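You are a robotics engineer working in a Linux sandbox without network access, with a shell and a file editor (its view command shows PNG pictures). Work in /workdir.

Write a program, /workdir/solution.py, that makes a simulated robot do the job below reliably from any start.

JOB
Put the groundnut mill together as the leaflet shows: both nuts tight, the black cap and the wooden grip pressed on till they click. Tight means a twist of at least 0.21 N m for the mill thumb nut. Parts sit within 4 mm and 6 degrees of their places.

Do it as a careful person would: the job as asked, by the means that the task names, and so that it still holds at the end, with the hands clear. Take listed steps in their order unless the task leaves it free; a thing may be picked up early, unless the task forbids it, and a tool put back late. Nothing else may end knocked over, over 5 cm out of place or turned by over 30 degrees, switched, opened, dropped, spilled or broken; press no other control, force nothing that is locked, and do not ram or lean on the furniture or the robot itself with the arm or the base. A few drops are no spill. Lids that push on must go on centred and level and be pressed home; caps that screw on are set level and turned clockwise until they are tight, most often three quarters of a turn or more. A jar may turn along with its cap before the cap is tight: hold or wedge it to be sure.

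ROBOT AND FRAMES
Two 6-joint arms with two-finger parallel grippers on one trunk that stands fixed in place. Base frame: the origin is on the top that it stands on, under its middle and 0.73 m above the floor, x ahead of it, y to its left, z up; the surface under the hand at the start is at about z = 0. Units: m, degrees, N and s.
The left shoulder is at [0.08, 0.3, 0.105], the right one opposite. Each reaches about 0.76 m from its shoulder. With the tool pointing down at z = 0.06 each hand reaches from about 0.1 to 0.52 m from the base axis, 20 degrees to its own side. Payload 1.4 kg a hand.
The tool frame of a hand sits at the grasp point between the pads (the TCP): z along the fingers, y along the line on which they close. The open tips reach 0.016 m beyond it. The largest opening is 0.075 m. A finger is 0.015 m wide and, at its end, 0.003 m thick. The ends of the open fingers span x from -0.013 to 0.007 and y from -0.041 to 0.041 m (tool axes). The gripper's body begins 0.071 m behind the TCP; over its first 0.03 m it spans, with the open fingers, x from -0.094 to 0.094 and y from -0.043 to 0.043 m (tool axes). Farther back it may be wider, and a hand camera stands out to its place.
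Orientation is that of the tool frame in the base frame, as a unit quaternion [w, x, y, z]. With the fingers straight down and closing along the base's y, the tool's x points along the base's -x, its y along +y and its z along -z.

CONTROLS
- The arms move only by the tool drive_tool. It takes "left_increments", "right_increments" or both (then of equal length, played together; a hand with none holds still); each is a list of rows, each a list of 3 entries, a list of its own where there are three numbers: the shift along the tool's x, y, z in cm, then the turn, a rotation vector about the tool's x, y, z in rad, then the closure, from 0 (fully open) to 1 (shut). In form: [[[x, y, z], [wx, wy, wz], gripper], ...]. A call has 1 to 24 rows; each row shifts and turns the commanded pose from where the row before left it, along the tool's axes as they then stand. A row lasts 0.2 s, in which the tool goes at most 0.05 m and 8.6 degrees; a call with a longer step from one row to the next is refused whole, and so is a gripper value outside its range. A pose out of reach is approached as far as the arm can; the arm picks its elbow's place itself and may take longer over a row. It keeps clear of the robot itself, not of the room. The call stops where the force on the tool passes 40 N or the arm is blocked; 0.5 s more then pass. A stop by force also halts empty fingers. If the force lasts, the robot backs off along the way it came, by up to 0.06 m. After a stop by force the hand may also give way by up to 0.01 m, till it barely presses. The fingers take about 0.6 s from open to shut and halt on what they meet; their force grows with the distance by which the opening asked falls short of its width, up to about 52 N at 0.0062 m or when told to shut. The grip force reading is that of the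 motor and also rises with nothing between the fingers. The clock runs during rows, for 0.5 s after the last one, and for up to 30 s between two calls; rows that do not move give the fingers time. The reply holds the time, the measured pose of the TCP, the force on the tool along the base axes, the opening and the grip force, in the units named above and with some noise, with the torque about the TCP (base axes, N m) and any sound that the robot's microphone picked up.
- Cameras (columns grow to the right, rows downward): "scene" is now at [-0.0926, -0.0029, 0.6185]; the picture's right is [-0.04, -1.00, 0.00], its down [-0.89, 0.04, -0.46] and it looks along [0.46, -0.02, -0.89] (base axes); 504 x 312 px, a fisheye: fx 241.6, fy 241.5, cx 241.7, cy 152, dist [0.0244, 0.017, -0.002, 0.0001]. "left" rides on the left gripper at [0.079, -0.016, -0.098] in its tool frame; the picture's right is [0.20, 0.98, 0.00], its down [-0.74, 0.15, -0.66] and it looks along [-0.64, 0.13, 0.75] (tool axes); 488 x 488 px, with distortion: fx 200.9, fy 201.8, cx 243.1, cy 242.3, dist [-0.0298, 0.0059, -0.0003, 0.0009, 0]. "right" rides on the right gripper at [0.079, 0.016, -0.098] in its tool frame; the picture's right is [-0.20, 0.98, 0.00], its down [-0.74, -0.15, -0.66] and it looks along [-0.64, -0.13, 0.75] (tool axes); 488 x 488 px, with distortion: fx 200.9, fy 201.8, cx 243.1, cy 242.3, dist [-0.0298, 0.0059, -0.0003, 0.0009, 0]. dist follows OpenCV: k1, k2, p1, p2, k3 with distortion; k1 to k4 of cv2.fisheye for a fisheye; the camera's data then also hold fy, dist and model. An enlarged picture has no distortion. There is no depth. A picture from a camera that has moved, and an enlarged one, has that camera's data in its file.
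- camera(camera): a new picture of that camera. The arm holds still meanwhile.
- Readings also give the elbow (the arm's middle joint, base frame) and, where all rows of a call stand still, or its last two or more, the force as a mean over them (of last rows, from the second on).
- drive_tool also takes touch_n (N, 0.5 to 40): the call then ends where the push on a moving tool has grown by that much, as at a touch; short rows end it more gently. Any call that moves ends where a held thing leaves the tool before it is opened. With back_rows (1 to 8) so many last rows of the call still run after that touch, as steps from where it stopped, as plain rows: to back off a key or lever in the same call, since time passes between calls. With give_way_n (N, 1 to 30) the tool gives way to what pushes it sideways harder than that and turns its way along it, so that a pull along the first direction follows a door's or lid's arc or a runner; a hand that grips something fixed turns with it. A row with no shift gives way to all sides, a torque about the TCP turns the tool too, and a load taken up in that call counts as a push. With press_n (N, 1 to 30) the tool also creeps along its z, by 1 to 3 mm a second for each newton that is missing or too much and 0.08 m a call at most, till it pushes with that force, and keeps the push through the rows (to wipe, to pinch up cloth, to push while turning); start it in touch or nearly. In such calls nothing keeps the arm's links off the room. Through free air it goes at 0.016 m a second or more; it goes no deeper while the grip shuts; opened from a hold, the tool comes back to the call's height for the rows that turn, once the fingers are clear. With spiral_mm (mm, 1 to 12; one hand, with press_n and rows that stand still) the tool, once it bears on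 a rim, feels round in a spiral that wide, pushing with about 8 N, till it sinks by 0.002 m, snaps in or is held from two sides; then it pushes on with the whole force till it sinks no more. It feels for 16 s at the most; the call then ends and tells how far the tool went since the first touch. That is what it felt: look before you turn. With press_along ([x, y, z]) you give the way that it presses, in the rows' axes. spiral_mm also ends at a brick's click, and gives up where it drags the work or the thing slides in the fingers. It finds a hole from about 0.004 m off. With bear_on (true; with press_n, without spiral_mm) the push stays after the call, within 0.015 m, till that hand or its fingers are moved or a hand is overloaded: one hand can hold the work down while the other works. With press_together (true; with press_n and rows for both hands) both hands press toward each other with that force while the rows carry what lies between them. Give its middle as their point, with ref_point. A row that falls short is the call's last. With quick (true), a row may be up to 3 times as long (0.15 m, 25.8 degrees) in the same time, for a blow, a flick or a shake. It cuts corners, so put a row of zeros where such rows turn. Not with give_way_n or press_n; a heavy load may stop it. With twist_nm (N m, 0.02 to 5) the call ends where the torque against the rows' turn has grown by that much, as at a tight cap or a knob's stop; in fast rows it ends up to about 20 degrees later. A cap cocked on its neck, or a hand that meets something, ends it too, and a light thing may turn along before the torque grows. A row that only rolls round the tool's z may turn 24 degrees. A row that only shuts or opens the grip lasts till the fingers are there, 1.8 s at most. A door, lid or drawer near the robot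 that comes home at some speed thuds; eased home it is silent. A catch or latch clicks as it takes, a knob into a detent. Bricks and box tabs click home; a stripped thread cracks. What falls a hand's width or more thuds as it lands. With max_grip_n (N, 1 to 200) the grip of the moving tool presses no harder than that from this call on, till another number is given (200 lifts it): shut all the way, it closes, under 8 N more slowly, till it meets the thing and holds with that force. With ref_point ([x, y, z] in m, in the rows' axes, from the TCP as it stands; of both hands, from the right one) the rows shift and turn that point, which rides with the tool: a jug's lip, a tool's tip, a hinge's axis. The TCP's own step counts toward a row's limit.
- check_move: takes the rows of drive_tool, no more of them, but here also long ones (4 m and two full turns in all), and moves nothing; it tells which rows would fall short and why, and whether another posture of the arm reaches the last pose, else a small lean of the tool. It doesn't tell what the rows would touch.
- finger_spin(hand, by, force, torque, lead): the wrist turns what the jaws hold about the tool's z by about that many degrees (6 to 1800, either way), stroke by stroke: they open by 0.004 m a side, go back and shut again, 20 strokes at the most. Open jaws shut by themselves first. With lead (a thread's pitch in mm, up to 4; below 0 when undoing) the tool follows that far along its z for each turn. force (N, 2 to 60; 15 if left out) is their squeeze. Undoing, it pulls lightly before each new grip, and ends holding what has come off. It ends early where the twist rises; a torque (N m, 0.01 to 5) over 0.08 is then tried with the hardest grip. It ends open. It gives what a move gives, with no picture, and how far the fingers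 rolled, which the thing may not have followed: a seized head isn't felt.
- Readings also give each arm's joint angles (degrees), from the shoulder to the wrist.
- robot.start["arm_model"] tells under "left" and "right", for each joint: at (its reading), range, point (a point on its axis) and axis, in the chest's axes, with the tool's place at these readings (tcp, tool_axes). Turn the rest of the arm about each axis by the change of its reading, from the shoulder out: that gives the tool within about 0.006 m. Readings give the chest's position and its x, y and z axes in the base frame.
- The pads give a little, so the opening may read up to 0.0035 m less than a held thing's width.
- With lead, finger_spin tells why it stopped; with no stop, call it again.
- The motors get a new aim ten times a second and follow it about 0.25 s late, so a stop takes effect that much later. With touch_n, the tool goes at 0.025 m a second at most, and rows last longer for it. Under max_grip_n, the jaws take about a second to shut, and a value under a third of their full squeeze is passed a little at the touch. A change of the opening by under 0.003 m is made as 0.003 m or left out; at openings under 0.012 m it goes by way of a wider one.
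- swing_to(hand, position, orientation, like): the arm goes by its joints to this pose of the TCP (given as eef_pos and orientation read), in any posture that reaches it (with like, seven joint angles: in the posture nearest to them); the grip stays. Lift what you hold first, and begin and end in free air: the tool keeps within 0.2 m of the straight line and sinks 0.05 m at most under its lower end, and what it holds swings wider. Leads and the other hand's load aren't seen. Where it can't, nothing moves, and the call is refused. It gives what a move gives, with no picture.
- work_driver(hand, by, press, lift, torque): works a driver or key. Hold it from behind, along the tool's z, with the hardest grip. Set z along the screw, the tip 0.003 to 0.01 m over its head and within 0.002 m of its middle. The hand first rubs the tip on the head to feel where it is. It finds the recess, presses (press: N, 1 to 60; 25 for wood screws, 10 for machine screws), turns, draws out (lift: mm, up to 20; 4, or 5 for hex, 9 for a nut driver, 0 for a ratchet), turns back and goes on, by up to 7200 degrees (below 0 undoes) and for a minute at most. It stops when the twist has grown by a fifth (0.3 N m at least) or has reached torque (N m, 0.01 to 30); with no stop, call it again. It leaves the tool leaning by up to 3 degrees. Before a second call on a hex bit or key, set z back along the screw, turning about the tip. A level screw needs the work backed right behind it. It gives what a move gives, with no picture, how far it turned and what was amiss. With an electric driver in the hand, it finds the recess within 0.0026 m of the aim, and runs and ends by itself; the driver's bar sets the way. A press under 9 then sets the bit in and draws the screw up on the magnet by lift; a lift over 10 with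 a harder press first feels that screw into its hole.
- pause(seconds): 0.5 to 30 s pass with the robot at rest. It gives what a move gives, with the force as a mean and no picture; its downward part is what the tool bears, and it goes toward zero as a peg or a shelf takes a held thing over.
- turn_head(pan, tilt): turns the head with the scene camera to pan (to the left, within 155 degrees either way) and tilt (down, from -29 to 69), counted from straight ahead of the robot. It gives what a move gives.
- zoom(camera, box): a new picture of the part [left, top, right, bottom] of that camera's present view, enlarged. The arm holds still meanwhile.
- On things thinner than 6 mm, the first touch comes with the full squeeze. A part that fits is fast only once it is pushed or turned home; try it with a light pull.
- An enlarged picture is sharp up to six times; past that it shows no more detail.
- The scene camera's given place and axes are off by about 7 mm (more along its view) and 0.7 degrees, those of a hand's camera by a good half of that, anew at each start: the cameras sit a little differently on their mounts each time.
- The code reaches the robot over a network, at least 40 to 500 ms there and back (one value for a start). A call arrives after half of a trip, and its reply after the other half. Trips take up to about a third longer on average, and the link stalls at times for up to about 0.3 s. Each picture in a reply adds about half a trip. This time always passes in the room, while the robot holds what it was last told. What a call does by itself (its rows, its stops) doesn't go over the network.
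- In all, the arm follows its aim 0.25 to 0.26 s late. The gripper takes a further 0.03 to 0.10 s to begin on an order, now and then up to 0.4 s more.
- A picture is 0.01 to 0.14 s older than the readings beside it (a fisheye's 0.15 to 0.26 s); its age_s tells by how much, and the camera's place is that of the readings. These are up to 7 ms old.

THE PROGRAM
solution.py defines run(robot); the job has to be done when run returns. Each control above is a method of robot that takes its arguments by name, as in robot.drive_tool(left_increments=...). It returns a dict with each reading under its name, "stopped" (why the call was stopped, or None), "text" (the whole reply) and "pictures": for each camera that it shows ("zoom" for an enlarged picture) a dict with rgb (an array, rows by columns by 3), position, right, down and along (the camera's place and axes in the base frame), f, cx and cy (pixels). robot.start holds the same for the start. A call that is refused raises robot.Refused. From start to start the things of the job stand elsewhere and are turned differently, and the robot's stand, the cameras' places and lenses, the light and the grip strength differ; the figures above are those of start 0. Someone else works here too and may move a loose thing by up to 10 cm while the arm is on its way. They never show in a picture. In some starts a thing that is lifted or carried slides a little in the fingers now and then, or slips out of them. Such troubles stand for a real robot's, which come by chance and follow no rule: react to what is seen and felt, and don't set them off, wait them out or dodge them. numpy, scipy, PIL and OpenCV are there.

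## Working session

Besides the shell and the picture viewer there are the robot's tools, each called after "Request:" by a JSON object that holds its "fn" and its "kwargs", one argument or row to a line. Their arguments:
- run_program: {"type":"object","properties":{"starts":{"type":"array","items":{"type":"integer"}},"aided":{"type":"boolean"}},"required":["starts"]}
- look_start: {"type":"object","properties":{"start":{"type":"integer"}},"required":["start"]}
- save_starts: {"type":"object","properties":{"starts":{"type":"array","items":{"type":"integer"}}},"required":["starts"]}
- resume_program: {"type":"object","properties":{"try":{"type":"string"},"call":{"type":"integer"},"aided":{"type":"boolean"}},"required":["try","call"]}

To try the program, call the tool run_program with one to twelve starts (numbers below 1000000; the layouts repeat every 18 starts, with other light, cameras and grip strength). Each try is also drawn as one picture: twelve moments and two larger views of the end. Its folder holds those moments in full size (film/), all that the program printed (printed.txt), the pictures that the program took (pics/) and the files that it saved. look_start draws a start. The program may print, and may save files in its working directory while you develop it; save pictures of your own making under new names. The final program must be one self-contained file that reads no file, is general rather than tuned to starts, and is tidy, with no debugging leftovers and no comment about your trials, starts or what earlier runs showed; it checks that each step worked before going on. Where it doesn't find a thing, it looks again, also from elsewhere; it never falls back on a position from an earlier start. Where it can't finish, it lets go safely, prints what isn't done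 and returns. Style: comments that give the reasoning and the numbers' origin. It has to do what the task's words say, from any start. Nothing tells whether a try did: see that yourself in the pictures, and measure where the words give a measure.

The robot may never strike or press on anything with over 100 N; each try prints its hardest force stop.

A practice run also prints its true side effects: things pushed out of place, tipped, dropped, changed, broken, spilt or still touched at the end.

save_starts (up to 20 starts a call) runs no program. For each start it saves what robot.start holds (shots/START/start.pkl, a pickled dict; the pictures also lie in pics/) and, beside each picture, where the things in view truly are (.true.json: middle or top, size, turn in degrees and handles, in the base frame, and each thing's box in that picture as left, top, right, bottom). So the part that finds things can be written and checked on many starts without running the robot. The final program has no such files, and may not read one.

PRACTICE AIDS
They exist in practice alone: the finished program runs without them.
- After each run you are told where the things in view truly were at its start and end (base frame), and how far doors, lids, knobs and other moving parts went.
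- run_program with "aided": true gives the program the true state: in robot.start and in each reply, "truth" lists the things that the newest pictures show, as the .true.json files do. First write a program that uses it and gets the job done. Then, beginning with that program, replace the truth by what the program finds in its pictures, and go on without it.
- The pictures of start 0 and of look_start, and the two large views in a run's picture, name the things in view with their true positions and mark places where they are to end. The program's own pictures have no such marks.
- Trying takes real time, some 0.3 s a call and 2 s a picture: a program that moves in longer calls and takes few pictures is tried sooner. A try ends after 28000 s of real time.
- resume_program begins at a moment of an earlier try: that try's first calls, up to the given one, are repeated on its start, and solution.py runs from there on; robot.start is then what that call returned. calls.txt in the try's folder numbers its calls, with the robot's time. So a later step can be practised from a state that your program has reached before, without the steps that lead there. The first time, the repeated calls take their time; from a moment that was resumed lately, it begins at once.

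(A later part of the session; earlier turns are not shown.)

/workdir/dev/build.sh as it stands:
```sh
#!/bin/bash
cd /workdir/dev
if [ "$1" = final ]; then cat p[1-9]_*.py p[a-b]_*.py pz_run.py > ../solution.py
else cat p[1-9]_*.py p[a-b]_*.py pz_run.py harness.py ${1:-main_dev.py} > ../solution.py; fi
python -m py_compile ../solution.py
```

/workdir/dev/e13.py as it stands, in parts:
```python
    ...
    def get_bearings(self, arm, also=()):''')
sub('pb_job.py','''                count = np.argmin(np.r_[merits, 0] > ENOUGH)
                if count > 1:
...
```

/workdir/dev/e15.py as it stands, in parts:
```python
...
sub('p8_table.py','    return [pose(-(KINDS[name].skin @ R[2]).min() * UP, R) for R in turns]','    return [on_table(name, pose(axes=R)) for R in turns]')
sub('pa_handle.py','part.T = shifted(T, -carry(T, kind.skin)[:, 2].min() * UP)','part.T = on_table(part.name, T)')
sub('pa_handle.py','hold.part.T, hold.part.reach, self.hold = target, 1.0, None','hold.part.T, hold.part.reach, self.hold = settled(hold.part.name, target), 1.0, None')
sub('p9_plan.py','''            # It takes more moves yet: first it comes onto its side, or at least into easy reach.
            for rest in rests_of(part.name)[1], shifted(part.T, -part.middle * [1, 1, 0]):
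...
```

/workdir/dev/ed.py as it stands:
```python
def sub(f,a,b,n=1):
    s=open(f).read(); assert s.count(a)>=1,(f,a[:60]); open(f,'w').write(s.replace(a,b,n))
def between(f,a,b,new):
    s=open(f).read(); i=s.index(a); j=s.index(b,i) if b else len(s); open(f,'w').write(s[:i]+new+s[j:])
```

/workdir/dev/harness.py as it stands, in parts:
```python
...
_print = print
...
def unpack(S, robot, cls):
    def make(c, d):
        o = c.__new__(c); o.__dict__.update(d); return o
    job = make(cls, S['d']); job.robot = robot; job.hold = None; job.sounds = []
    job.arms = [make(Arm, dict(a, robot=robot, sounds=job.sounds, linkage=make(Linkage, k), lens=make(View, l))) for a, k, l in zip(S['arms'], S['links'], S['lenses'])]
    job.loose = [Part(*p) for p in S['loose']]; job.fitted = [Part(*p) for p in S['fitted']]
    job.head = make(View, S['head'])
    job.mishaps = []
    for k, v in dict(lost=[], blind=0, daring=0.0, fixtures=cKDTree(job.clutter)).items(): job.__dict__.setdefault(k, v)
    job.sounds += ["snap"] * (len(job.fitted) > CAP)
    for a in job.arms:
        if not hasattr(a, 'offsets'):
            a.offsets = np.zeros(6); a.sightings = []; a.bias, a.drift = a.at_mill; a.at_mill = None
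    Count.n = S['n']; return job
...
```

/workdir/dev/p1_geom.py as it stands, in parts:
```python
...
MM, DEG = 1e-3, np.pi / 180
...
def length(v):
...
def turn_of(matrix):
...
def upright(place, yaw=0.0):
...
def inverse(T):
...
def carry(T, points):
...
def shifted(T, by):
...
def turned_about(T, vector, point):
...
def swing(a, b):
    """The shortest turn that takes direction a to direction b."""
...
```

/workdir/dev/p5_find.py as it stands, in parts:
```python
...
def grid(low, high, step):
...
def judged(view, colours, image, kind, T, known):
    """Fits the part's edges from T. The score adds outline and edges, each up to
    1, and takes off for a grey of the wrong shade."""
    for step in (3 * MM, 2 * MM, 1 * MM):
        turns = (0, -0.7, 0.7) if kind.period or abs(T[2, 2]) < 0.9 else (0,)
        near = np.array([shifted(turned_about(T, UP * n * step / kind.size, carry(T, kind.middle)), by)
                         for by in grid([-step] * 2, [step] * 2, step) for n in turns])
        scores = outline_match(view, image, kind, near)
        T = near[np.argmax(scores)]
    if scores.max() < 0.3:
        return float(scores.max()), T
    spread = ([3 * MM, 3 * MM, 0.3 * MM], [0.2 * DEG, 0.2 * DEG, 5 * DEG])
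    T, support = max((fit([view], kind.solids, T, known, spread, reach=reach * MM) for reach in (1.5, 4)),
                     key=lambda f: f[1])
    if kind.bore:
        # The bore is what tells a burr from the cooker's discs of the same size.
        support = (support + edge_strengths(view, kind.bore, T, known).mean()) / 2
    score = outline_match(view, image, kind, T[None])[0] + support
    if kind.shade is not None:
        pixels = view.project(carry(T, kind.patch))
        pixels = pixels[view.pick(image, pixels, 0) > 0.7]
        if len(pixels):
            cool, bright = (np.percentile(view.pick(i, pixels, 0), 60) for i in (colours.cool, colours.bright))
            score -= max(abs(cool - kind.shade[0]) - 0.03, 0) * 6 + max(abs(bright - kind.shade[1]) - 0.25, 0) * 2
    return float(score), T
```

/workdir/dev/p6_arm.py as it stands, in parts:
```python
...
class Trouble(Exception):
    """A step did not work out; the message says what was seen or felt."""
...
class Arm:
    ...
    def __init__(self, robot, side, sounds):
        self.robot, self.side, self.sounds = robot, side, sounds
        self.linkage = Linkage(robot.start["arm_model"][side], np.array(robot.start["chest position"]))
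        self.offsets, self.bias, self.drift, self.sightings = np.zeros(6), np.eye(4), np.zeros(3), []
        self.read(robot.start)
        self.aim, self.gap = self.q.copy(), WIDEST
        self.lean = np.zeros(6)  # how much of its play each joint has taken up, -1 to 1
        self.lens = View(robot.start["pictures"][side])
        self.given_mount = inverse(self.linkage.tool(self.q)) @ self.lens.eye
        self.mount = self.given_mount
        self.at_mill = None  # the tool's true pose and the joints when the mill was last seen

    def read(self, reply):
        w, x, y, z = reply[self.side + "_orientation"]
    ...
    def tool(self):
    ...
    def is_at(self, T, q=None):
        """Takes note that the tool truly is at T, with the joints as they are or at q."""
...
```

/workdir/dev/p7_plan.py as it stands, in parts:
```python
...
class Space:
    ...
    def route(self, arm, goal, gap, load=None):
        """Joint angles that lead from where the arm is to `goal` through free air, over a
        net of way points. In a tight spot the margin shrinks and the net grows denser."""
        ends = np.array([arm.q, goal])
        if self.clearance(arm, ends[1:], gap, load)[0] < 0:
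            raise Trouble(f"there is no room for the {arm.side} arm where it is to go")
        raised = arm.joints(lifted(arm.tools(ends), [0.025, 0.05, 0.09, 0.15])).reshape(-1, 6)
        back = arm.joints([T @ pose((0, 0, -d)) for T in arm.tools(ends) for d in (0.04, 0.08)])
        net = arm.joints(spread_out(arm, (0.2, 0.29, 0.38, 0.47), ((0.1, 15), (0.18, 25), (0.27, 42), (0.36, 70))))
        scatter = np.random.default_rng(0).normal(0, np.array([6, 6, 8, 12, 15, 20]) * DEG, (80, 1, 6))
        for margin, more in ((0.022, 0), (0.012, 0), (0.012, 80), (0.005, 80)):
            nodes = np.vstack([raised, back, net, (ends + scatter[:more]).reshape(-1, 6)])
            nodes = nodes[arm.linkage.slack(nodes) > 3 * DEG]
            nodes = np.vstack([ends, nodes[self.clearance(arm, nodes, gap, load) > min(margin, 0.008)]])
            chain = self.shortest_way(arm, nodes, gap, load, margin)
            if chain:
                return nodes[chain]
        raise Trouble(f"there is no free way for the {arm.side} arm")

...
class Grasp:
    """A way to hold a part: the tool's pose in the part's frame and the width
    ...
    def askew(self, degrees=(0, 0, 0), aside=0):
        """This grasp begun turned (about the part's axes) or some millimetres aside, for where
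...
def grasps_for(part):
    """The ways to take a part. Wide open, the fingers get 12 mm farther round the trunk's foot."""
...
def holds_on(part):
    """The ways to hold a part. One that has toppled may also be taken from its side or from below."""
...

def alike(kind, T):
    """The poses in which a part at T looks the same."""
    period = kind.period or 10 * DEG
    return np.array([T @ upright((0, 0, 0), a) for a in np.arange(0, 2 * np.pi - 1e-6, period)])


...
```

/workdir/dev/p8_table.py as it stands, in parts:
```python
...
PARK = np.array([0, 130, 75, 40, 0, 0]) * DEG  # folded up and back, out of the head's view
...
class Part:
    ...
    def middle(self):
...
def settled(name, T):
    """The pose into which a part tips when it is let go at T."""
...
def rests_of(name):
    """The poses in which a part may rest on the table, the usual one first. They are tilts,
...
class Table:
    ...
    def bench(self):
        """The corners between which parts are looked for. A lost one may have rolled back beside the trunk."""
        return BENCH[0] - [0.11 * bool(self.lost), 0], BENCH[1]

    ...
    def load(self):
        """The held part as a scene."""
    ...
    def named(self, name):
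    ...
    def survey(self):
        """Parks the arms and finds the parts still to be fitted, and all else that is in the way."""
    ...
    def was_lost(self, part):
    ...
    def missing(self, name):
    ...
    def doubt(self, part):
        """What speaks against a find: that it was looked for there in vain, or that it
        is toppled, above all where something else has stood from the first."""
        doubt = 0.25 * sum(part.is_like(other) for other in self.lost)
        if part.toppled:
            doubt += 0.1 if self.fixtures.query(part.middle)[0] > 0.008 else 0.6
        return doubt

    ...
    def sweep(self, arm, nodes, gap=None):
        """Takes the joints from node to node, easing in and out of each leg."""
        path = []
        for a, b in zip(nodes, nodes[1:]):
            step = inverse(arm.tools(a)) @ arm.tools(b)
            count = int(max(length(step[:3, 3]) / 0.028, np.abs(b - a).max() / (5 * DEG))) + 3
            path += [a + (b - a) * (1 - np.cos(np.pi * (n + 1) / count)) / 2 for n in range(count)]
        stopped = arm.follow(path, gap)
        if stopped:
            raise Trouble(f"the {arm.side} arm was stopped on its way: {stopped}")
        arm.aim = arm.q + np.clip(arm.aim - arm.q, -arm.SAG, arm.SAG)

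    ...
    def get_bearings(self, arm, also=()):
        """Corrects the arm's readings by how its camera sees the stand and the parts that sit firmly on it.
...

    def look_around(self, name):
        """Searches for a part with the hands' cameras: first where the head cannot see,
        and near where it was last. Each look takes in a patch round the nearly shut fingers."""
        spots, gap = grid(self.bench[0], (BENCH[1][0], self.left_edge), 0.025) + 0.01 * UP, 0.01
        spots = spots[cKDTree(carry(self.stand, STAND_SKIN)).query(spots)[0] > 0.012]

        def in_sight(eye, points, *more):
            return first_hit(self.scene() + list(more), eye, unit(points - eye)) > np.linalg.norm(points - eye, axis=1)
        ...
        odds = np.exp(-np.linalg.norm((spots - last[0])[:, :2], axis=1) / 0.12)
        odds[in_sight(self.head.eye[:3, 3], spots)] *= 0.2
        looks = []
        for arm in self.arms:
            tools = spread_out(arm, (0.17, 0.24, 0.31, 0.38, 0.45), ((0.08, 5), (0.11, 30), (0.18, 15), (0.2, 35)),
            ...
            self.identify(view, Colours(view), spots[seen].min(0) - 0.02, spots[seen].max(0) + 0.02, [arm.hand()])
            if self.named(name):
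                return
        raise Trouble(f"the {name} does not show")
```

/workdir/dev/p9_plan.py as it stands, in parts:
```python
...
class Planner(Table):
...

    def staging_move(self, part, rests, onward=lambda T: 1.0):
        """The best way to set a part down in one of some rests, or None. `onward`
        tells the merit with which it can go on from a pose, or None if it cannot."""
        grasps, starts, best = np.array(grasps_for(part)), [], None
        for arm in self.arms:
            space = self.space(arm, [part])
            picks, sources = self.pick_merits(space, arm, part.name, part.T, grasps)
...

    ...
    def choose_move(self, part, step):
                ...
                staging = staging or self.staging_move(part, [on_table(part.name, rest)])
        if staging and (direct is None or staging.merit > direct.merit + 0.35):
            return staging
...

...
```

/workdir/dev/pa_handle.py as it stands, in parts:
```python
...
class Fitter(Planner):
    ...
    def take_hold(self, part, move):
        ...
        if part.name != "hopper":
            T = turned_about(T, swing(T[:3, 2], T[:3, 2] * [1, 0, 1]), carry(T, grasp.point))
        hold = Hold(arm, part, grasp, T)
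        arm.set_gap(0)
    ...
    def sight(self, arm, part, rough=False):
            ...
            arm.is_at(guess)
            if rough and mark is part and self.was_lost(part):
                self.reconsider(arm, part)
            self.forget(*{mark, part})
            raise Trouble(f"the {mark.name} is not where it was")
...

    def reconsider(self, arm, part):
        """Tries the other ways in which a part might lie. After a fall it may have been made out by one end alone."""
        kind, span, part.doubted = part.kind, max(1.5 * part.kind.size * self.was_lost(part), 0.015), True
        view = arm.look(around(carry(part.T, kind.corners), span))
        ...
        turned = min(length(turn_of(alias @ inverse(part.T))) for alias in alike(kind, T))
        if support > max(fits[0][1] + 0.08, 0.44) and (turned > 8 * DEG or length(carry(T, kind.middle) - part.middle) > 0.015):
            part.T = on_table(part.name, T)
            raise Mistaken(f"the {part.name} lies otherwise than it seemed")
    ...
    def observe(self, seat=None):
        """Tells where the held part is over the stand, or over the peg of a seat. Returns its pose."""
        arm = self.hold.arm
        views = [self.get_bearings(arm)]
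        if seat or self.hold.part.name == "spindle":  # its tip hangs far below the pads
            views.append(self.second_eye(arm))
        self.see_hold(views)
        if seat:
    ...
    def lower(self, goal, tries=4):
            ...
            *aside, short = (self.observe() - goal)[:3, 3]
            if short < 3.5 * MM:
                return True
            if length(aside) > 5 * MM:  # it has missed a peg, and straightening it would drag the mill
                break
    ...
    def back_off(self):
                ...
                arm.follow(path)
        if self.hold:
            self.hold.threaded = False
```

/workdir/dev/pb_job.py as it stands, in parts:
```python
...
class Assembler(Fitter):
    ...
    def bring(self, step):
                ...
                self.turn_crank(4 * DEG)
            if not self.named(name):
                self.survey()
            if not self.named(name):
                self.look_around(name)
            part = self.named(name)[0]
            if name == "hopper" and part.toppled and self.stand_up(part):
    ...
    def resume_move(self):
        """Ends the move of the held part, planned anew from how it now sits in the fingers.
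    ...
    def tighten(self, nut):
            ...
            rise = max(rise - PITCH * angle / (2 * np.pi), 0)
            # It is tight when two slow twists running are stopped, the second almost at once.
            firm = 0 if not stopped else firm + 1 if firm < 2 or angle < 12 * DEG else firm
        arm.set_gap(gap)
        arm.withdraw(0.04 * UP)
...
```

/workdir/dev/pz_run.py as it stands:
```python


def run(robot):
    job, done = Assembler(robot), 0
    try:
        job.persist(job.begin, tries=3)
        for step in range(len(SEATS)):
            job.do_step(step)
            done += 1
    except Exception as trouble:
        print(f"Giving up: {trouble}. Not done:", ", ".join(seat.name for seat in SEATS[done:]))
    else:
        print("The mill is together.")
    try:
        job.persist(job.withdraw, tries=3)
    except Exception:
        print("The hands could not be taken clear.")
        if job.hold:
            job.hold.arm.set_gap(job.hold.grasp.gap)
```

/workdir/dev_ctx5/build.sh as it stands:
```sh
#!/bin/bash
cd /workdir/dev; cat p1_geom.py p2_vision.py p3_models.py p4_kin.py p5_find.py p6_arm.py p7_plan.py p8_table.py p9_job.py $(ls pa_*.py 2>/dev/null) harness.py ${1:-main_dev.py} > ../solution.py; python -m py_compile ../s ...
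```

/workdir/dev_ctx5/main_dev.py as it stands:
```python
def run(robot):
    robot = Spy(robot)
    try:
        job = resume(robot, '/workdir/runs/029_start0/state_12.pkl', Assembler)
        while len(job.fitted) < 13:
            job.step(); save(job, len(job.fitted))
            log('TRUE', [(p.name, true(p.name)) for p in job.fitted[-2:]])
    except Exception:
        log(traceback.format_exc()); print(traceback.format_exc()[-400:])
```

```bash
cd /workdir/dev; cat > /tmp/e.py <<'EOF'
from ed import *
# 1
sub('pa_handle.py','''        arm = self.hold.arm
        views = [self.get_bearings(arm)]
''','''        arm = self.hold.arm
        if arm.at_mill:  # less the last correction by the peg
            arm.is_at(*arm.at_mill)
        views = [self.get_bearings(arm)]
''')
# 2
sub('pa_handle.py','''            if short < 3.5 * MM:
                return True
''','''            if short < 3.5 * MM:  # on its peg it shows up to 6 mm aside; the grip's peg swings with the crank
                return length(aside) < 9 * MM or hold.part.name == "grip"
''')
# 3
sub('pb_job.py','''            # It is tight when two slow twists running are stopped, the second almost at once.
            firm = 0 if not stopped else firm + 1 if firm < 2 or angle < 12 * DEG else firm
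''','''            # It is tight when two slow twists running are stopped, the second almost at once, or else five.
            firm = 0 if not stopped else firm + (1 if firm < 2 or angle < 12 * DEG else 0.25)
''')
# 4
sub('pb_job.py','''        if self.hold:
            self.resume_move()
        for part, self.move in iter''','''        if self.hold:
            self.resume_move()
        for name in {part.name for part in self.lost} - {"holder"}:  # before the growing mill hides it
            if self.missing(name) > 0:
                self.look_for(name)
        for part, self.move in iter''')
sub('pb_job.py','''            if not self.named(name):
                self.survey()
            if not self.named(name):
                self.look_around(name)
''','''            if not self.named(name) and not self.look_for(name):
                raise Trouble(f"the {name} does not show")
''')
sub('p8_table.py','''    def look_around(self, name):
        """Searches for a part with the hands' cameras: first where the head cannot see,
        and near where it was last. Each look takes in a patch round the nearly shut fingers."""
''','''    def look_for(self, name):
        """Searches for a missing part, with the head and then with the hands' cameras. Returns whether it is found."""
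        count = self.missing(name)
        self.survey()
        return self.missing(name) < count or any(self.missing(name) < count for _ in self.look_around(name))

    def look_around(self, name):
        """Yields after each look of a hand's camera: first where the head cannot see, and
        near where the part was last. A look takes in a patch round the nearly shut fingers."""
''')
sub('p8_table.py','''            if self.named(name):
                return
        raise Trouble(f"the {name} does not show")
''','''            yield
''')
# 5
sub('p8_table.py','0.11 * bool(self.lost)','0.08 * bool(self.lost)')
# 6
sub('p8_table.py','doubt = 0.25 * sum(','doubt = 0.15 * sum(')
sub('p5_find.py','''            score -= max(abs(cool - kind.shade[0]) - 0.03, 0) * 6 +''','''            slack = 0.03 if T[2, 2] > 0.9 else 0.09  # on its side it mirrors more of the ceiling
            score -= max(abs(cool - kind.shade[0]) - slack, 0) * 6 +''')
# 7
sub('pa_handle.py','''            if rough and mark is part and self.was_lost(part):
                self.reconsider(arm, part)
''','''            if rough and mark is part and part in self.loose:
                self.reconsider(arm, part, unseen=not part.doubted)
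''')
sub('pa_handle.py','''    def reconsider(self, arm, part):
        """Tries the other ways in which a part might lie. After a fall it may have been made out by one end alone."""
''','''    def reconsider(self, arm, part, unseen=False):
        """Tries the other ways in which a part might lie. After a fall it may have been made out
        by one end alone. If it has just gone `unseen`, any good fit will do, else only a better one."""
''')
sub('pa_handle.py','''        if support > max(fits[0][1] + 0.08, 0.44) and (turned > 8 * DEG or length(carry(T, kind.middle) - part.middle) > 0.015):
''','''        differs = turned > 8 * DEG or length(carry(T, kind.middle) - part.middle) > 4 * MM
        if support > 0.44 and (unseen or differs and support > fits[0][1] + 0.08):
''')
# 8
sub('pa_handle.py','''            T = turned_about(T, swing(T[:3, 2], T[:3, 2] * [1, 0, 1]), carry(T, grasp.point))
''','''            square = T[:3, 2] * ([0, 1, 0] if abs(T[1, 2]) > 0.7 else [1, 0, 1])
            T = turned_about(T, swing(T[:3, 2], square), carry(T, grasp.point))
''')
sub('p7_plan.py','''def alike(kind, T):''','''def awkward_grasps(part):
    """Last resorts for a short round part that lies on its side far out, where
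    the hand cannot turn to suit it: by its two ends, or by its flanks askew."""
    half, width = part.kind.middle[2] / MM, holds_on(part)[0].width / MM
    if part.kind.period or abs(part.T[2, 2]) > 0.5 or half > 30:
        return []
    return [grasp for s in (-1, 1) for t in (-43, -34, -22, 0, 22, 34, 43) for a in (0, -15, 15) for grasp in (
        Grasp((0, 0, half), 0, t, 2 * half, depth=10, slant=90 * s).askew((0, a, 0)),
        Grasp((0, 0, half), 0, 90 * s + t, width, depth=10, best=90).askew((2 * a, 0, 0)))]


def alike(kind, T):''')
sub('p9_plan.py','''    def staging_move(self, part, rests, onward=lambda T: 1.0):''','''    def staging_move(self, part, rests, onward=lambda T: 1.0, grasps_of=grasps_for):''')
sub('p9_plan.py','''        grasps, starts, best = np.array(grasps_for(part)), [], None
        for arm in self.arms:
''','''        grasps, starts, best = np.array(grasps_of(part)), [], None
        for arm in self.arms * bool(len(grasps)):
''')
sub('p9_plan.py','''        if staging and (direct is None or''','''        if part.staged < 6 and not direct and not staging:
            staging = self.staging_move(part, [part.T], grasps_of=awkward_grasps)
        if staging and (direct is None or''')
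EOF
PYTHONPATH=. python /tmp/e.py && ./build.sh && cat off.py && grep -n "no free way" ../runs/056_start*/log.txt | head -20
```

```text
import pickle,sys,os
os.environ['OMP_NUM_THREADS']='1'
os.chdir('/tmp')
src=open('/workdir/solution.py').read()
exec(src[:src.rindex('def run(robot)')])
sys.path.insert(0,'/workdir/dev'); from mont import mont
def log(*a): pass
fit=_fit; locate=_locate
../runs/056_start209/log.txt:1214:[547] TROUBLE there is no free way for the right arm 
../runs/056_start209/log.txt:1215:[548] TROUBLE there is no free way for the right arm 
../runs/056_start209/log.txt:1216:[550] TROUBLE there is no free way for the right arm 
../runs/056_start209/log.txt:1217:[552] TROUBLE there is no free way for the right arm 
```

```bash
cd /workdir/dev; cat > /tmp/e.py <<'EOF'
from ed import *
between('p8_table.py','    def look_for(self, name):','        spots, gap = grid(self.bench[0]','''    def look_for(self, name):
        """Searches for a missing part with the head, and then with the hands' cameras. Returns whether it is found."""
        count = self.missing(name)
        self.survey()
        return self.missing(name) < count or self.look_around(name)

    def look_around(self, name):
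        """Looks first where the head cannot see, and near where the part was last. Each
        look takes in a patch round the nearly shut fingers. Returns whether it is found."""
''')
sub('p8_table.py','''        looks = []
''','''        looks, count = [], self.missing(name)
''')
sub('p8_table.py','''            yield
''','''            if self.missing(name) < count:
                return True
        return False
''')
EOF
PYTHONPATH=. python /tmp/e.py && ./build.sh; sed -n 1185,1218p ../runs/056_start209/log.txt | cut -c1-220
```

```text
[538]    sag [-0.53  0.19 -0.68  0.47  0.   -0.04] q [145.87  92.52 111.38  65.69 -19.15 -93.07]
[539]    drive r 1  [-108.9  -68.6   71.1] F [ 2 -3  0] M [-0.11  0.03 -0.06] o 42.1 g 0  
[539]    sag [-0.28  0.2  -0.77  0.41 -0.    0.37] q [145.75  92.51 111.47  65.74 -19.14 -93.48]
[539] travel right q [146.  93. 111.  66. -19. -93.] t 39.8
[540]     sight worm sup 0.13 d [  8.07 -11.25  -2.42] r [ 0.09 -0.05  1.15]
[540]     sight worm sup 0.13 d [  7.45 -10.95  -2.21] r [ 0.01 -0.01  3.23]
[540]     sight worm sup 0.13 d [  8.61 -10.99  -1.2 ] r [-0.05  0.03  1.15]
[540]     sight worm sup 0.12 d [  9.31 -11.74  -2.19] r [ 0.18 -0.13  3.51]
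[540]     sight worm sup 0.14 d [  8.64 -11.63   1.45] r [-0.06  0.02 -0.39]
[540]     sight worm sup 0.14 d [  7.16 -10.81  -2.32] r [-0.05  0.02  4.18]
[541]     reconsider worm sup 0.08 d [  4.29 -10.01   0.25] r [-0.06  0.02  8.71]
[541]     reconsider worm sup 0.39 d [-4.53 -7.31  0.1 ] r [ 0.04 -0.02  0.  ]
[541]     reconsider worm sup 0.55 d [-0.5  -7.09  0.11] r [0.02 2.86 0.25]
[541]     reconsider worm sup 0.20 d [-2.85 -6.12  0.11] r [ 0.06 -0.03  0.  ]
[541] TROUBLE the worm lies otherwise than it seemed 
[542]    drive r 3  [-109.2  -78.    88.1] F [ 1  0 -2] M [-0.09  0.07  0.07] o 42.1 g 0  
[542]    sag [-0.3  -0.02 -1.47  1.61 -0.09  0.98] q [147.46  94.06 108.74  71.14 -19.09 -91.  ]
[543] === TAKE worm right merit 0.73 at [-82.35 -71.85  12.69] head 179 tilt 31 -> head 10 tilt 58 pt [ 0.  0. 22.] twist 0 skew 0 SEAT
[544]    drive r 16  [-112.1  -67.9   67.2] F [ 4 -3 -1] M [-0.05  0.09  0.  ] o 42.1 g 0  
[544]    sag [-0.53  0.14 -0.78  0.96  0.21  0.5 ] q [143.6   64.72  82.39  88.12 -23.28 -27.69]
[544]    sag [-0.4   0.14 -0.78  0.96  0.21  0.5 ] q [143.6   64.72  82.39  88.12 -23.28 -27.69]
[544] travel right q [144.  65.  82.  88. -23. -28.] t 3.9
[545]     sight worm sup 0.32 d [-9.09 23.08  9.06] r [ 0.   -0.02  0.91]
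[545]     sight worm sup 0.34 d [ 0.66 26.9   1.34] r [ 0.   -0.11  1.44]
[545]     sight worm sup 0.34 d [-9.92 24.1   7.25] r [ 0.   -0.03  0.19]
[545]     sight worm sup 0.32 d [-9.81 25.36  5.89] r [ 0.01 -0.01  9.35]
[545]     sight worm sup 0.29 d [ 0.53 26.74  0.45] r [-0.   -0.04 -7.26]
[546]     reconsider worm sup 0.14 d [ 0.01 -0.21  0.09] r [ 0.01 -0.04  5.04]
[546] TROUBLE the worm is not where it was 
[547] TROUBLE there is no free way for the right arm 
[548] TROUBLE there is no free way for the right arm 
[550] TROUBLE there is no free way for the right arm 
[552] TROUBLE there is no free way for the right arm 
```

```bash
cd /workdir/dev; cat > /tmp/e.py <<'EOF'
from ed import *
sub('p6_arm.py','''        self.at_mill = None  # the tool's true pose and the joints when the mill was last seen
''','''        self.at_mill = None  # the tool's true pose and the joints when the mill was last seen
        self.trail = np.zeros((0, 6))  # the last way points it has passed, which lead back out of a corner
''')
sub('p7_plan.py','''np.vstack([raised, back, net, (ends + scatter[:more]).reshape(-1, 6)])''','''np.vstack([raised, back, net, arm.trail[:more], (ends + scatter[:more]).reshape(-1, 6)])''')
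sub('p8_table.py','''        path = []
        for a, b in zip(nodes, nodes[1:]):
''','''        path, arm.trail = [], np.vstack([nodes, arm.trail])[:20]
        for a, b in zip(nodes, nodes[1:]):
''')
sub('harness.py','''        if not hasattr(a, 'offsets'):''','''        a.__dict__.setdefault('trail', np.zeros((0, 6)))
        if not hasattr(a, 'offsets'):''')
EOF
PYTHONPATH=. python /tmp/e.py && ./build.sh
cat > t124.py <<'EOF'
exec(open('/workdir/dev/off.py').read())
import time, multiprocessing as mp
class R: pass
f = lambda T: 'h%.0f t%.0f' % (np.arctan2(-T[0, 1], T[1, 1]) / DEG, np.arccos(-T[2, 2]) / DEG)
def job(a):
    run,st,name,xy,yaw=a
    J=unpack(pickle.load(open(f'/workdir/runs/{run}/state_{st}.pkl','rb')),R(),Assembler)
    for arm in J.arms: arm.q=PARK.copy()
    part=J.named(name)[0]
    rest=[r for r in rests_of(name) if abs(r[2,2])<0.2][0]
    T=upright((0,0,0),yaw*DEG)@rest; part.T=shifted(T,(np.r_[xy,0]/1000-carry(T,part.kind.middle))*[1,1,0])
    out=[]; t=time.time()
    for k in range(4):
        try: m=J.choose_move(part,st)
        except Trouble as e:
            out.append('DARING'); 
            if part not in J.loose: break
            continue
        g=m.grasp
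        out.append(f"{m.arm.side[0]} {m.merit:.2f} {'ENDS' if abs(g.tool[2,1])>.9 else ''} skew {length(turn_of(inverse(g.start)@g.tool))/DEG:.0f} {f(m.source@g.start)} -> {'SEAT' if m.seat else np.round(m.target[:2,3]*1000)}")
        if m.seat: break
        part.T=settled(name,m.target); part.staged+=1
    _print(run,name,xy,yaw,'%.0fs'%(time.time()-t),' | '.join(out),flush=True)
jobs=[('056_start202',12,'grip',(496,-106),y) for y in (-28,0,25,60,90,120)]+[('056_start204',4,'worm',(492,-92),y) for y in (107,0,30,60,140)]
mp.Pool(2).map(job,jobs,1)
EOF
timeout 560 python t124.py
```

```text
056_start202 grip (496, -106) 0 12s DARING | r 0.29 ENDS skew 0 h90 t9 -> [172. -10.] | r 0.84  skew 0 h-0 t11 -> SEAT
056_start202 grip (496, -106) -28 40s r 0.16  skew 18 h134 t11 -> [224. -84.] | r 0.89  skew 0 h150 t29 -> SEAT
056_start202 grip (496, -106) 60 2s r 0.46  skew 0 h60 t19 -> SEAT
056_start202 grip (496, -106) 90 2s r 0.46  skew 0 h89 t11 -> SEAT
056_start202 grip (496, -106) 25 44s r -0.12  skew 32 h57 t19 -> SEAT
056_start204 worm (492, -92) 107 6s r 0.13  skew 0 h107 t16 -> [ 185. -151.] | r 0.44  skew 0 h-30 t32 -> SEAT
056_start204 worm (492, -92) 0 9s r 0.63 ENDS skew 15 h103 t10 -> [243. -40.] | l 0.36  skew 0 h-0 t12 -> [275. -31.] | l 0.22  skew 0 h-150 t32 -> SEAT
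056_start202 grip (496, -106) 120 27s r 0.25  skew 18 h101 t13 -> SEAT
056_start204 worm (492, -92) 30 9s r 0.65 ENDS skew 15 h107 t9 -> [245. -48.] | l 0.40  skew 0 h30 t12 -> [277. -40.] | l 0.24  skew 0 h180 t32 -> SEAT
056_start204 worm (492, -92) 60 10s r 0.54 ENDS skew 15 h136 t6 -> [252. -55.] | l 0.43  skew 0 h-120 t20 -> [277. -40.] | l 0.24  skew 0 h180 t32 -> SEAT
056_start204 worm (492, -92) 140 6s r -0.15  skew 0 h140 t10 -> [ 185. -151.] | r 0.44  skew 0 h-30 t32 -> SEAT
```

```bash
cd /workdir/dev; mkdir -p bak/v057 && cp p[1-9]_*.py p[a-b]_*.py pz_run.py harness.py bak/v057/; ./build.sh final; cat pf.py; python pf.py 2>&1 | tail; awk 'length>130' ../solution.py | wc -l; wc ../solution.py; ./build.sh; cat main_dev.py
```

```text
exec(open('/workdir/dev/vw.py').read())
src=open('/workdir/dev/pfit.py').read().split('\n',1)[1]
src=src.replace("steps=[4*length(s.hull().mean(0)-le)/v.focal[0] for s in solids]","steps=[5/v.focal[0] for s in solids]").replace("if hasattr(v,'arg'):\n                    side","if False:\n                    side").replace("'support',np.round(sup,2)","'support %.2f'%np.mean(sup)")
exec(src)
def views(runs,name,whos=('sight',),least=0.4):
    return [[[mk(d)],d['T'].copy(),oth(d)] for r in runs for d in load(r) if d['name']==name and d['who'] in whos and d['sup']>least]
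def rot(P,a): return np.array(P)@turn(UP*a*DEG)[:2,:2].T
def show(G,build,D): return [overlay(g[0][0],[(build(D),g[1])],g[2])[::-1,::-1].copy() for g in G]
Traceback (most recent call last):
  File "/workdir/dev/pf.py", line 1, in <module>
    exec(open('/workdir/dev/vw.py').read())
    ~~~~^^^^^^^^^^^^^^^^^^^^^^^^^^^^^^^^^^^
  File "<string>", line 1, in <module>
  File "<string>", line 8, in <module>
NameError: name '_fit' is not defined. Did you mean: 'fit'?
1
  2813  20015 152004 ../solution.py
wrap_method(Assembler, 'do_step', lambda s, o, step: save(s, step + 1))
_run = run
def run(robot):
    _run(Spy(robot))
```

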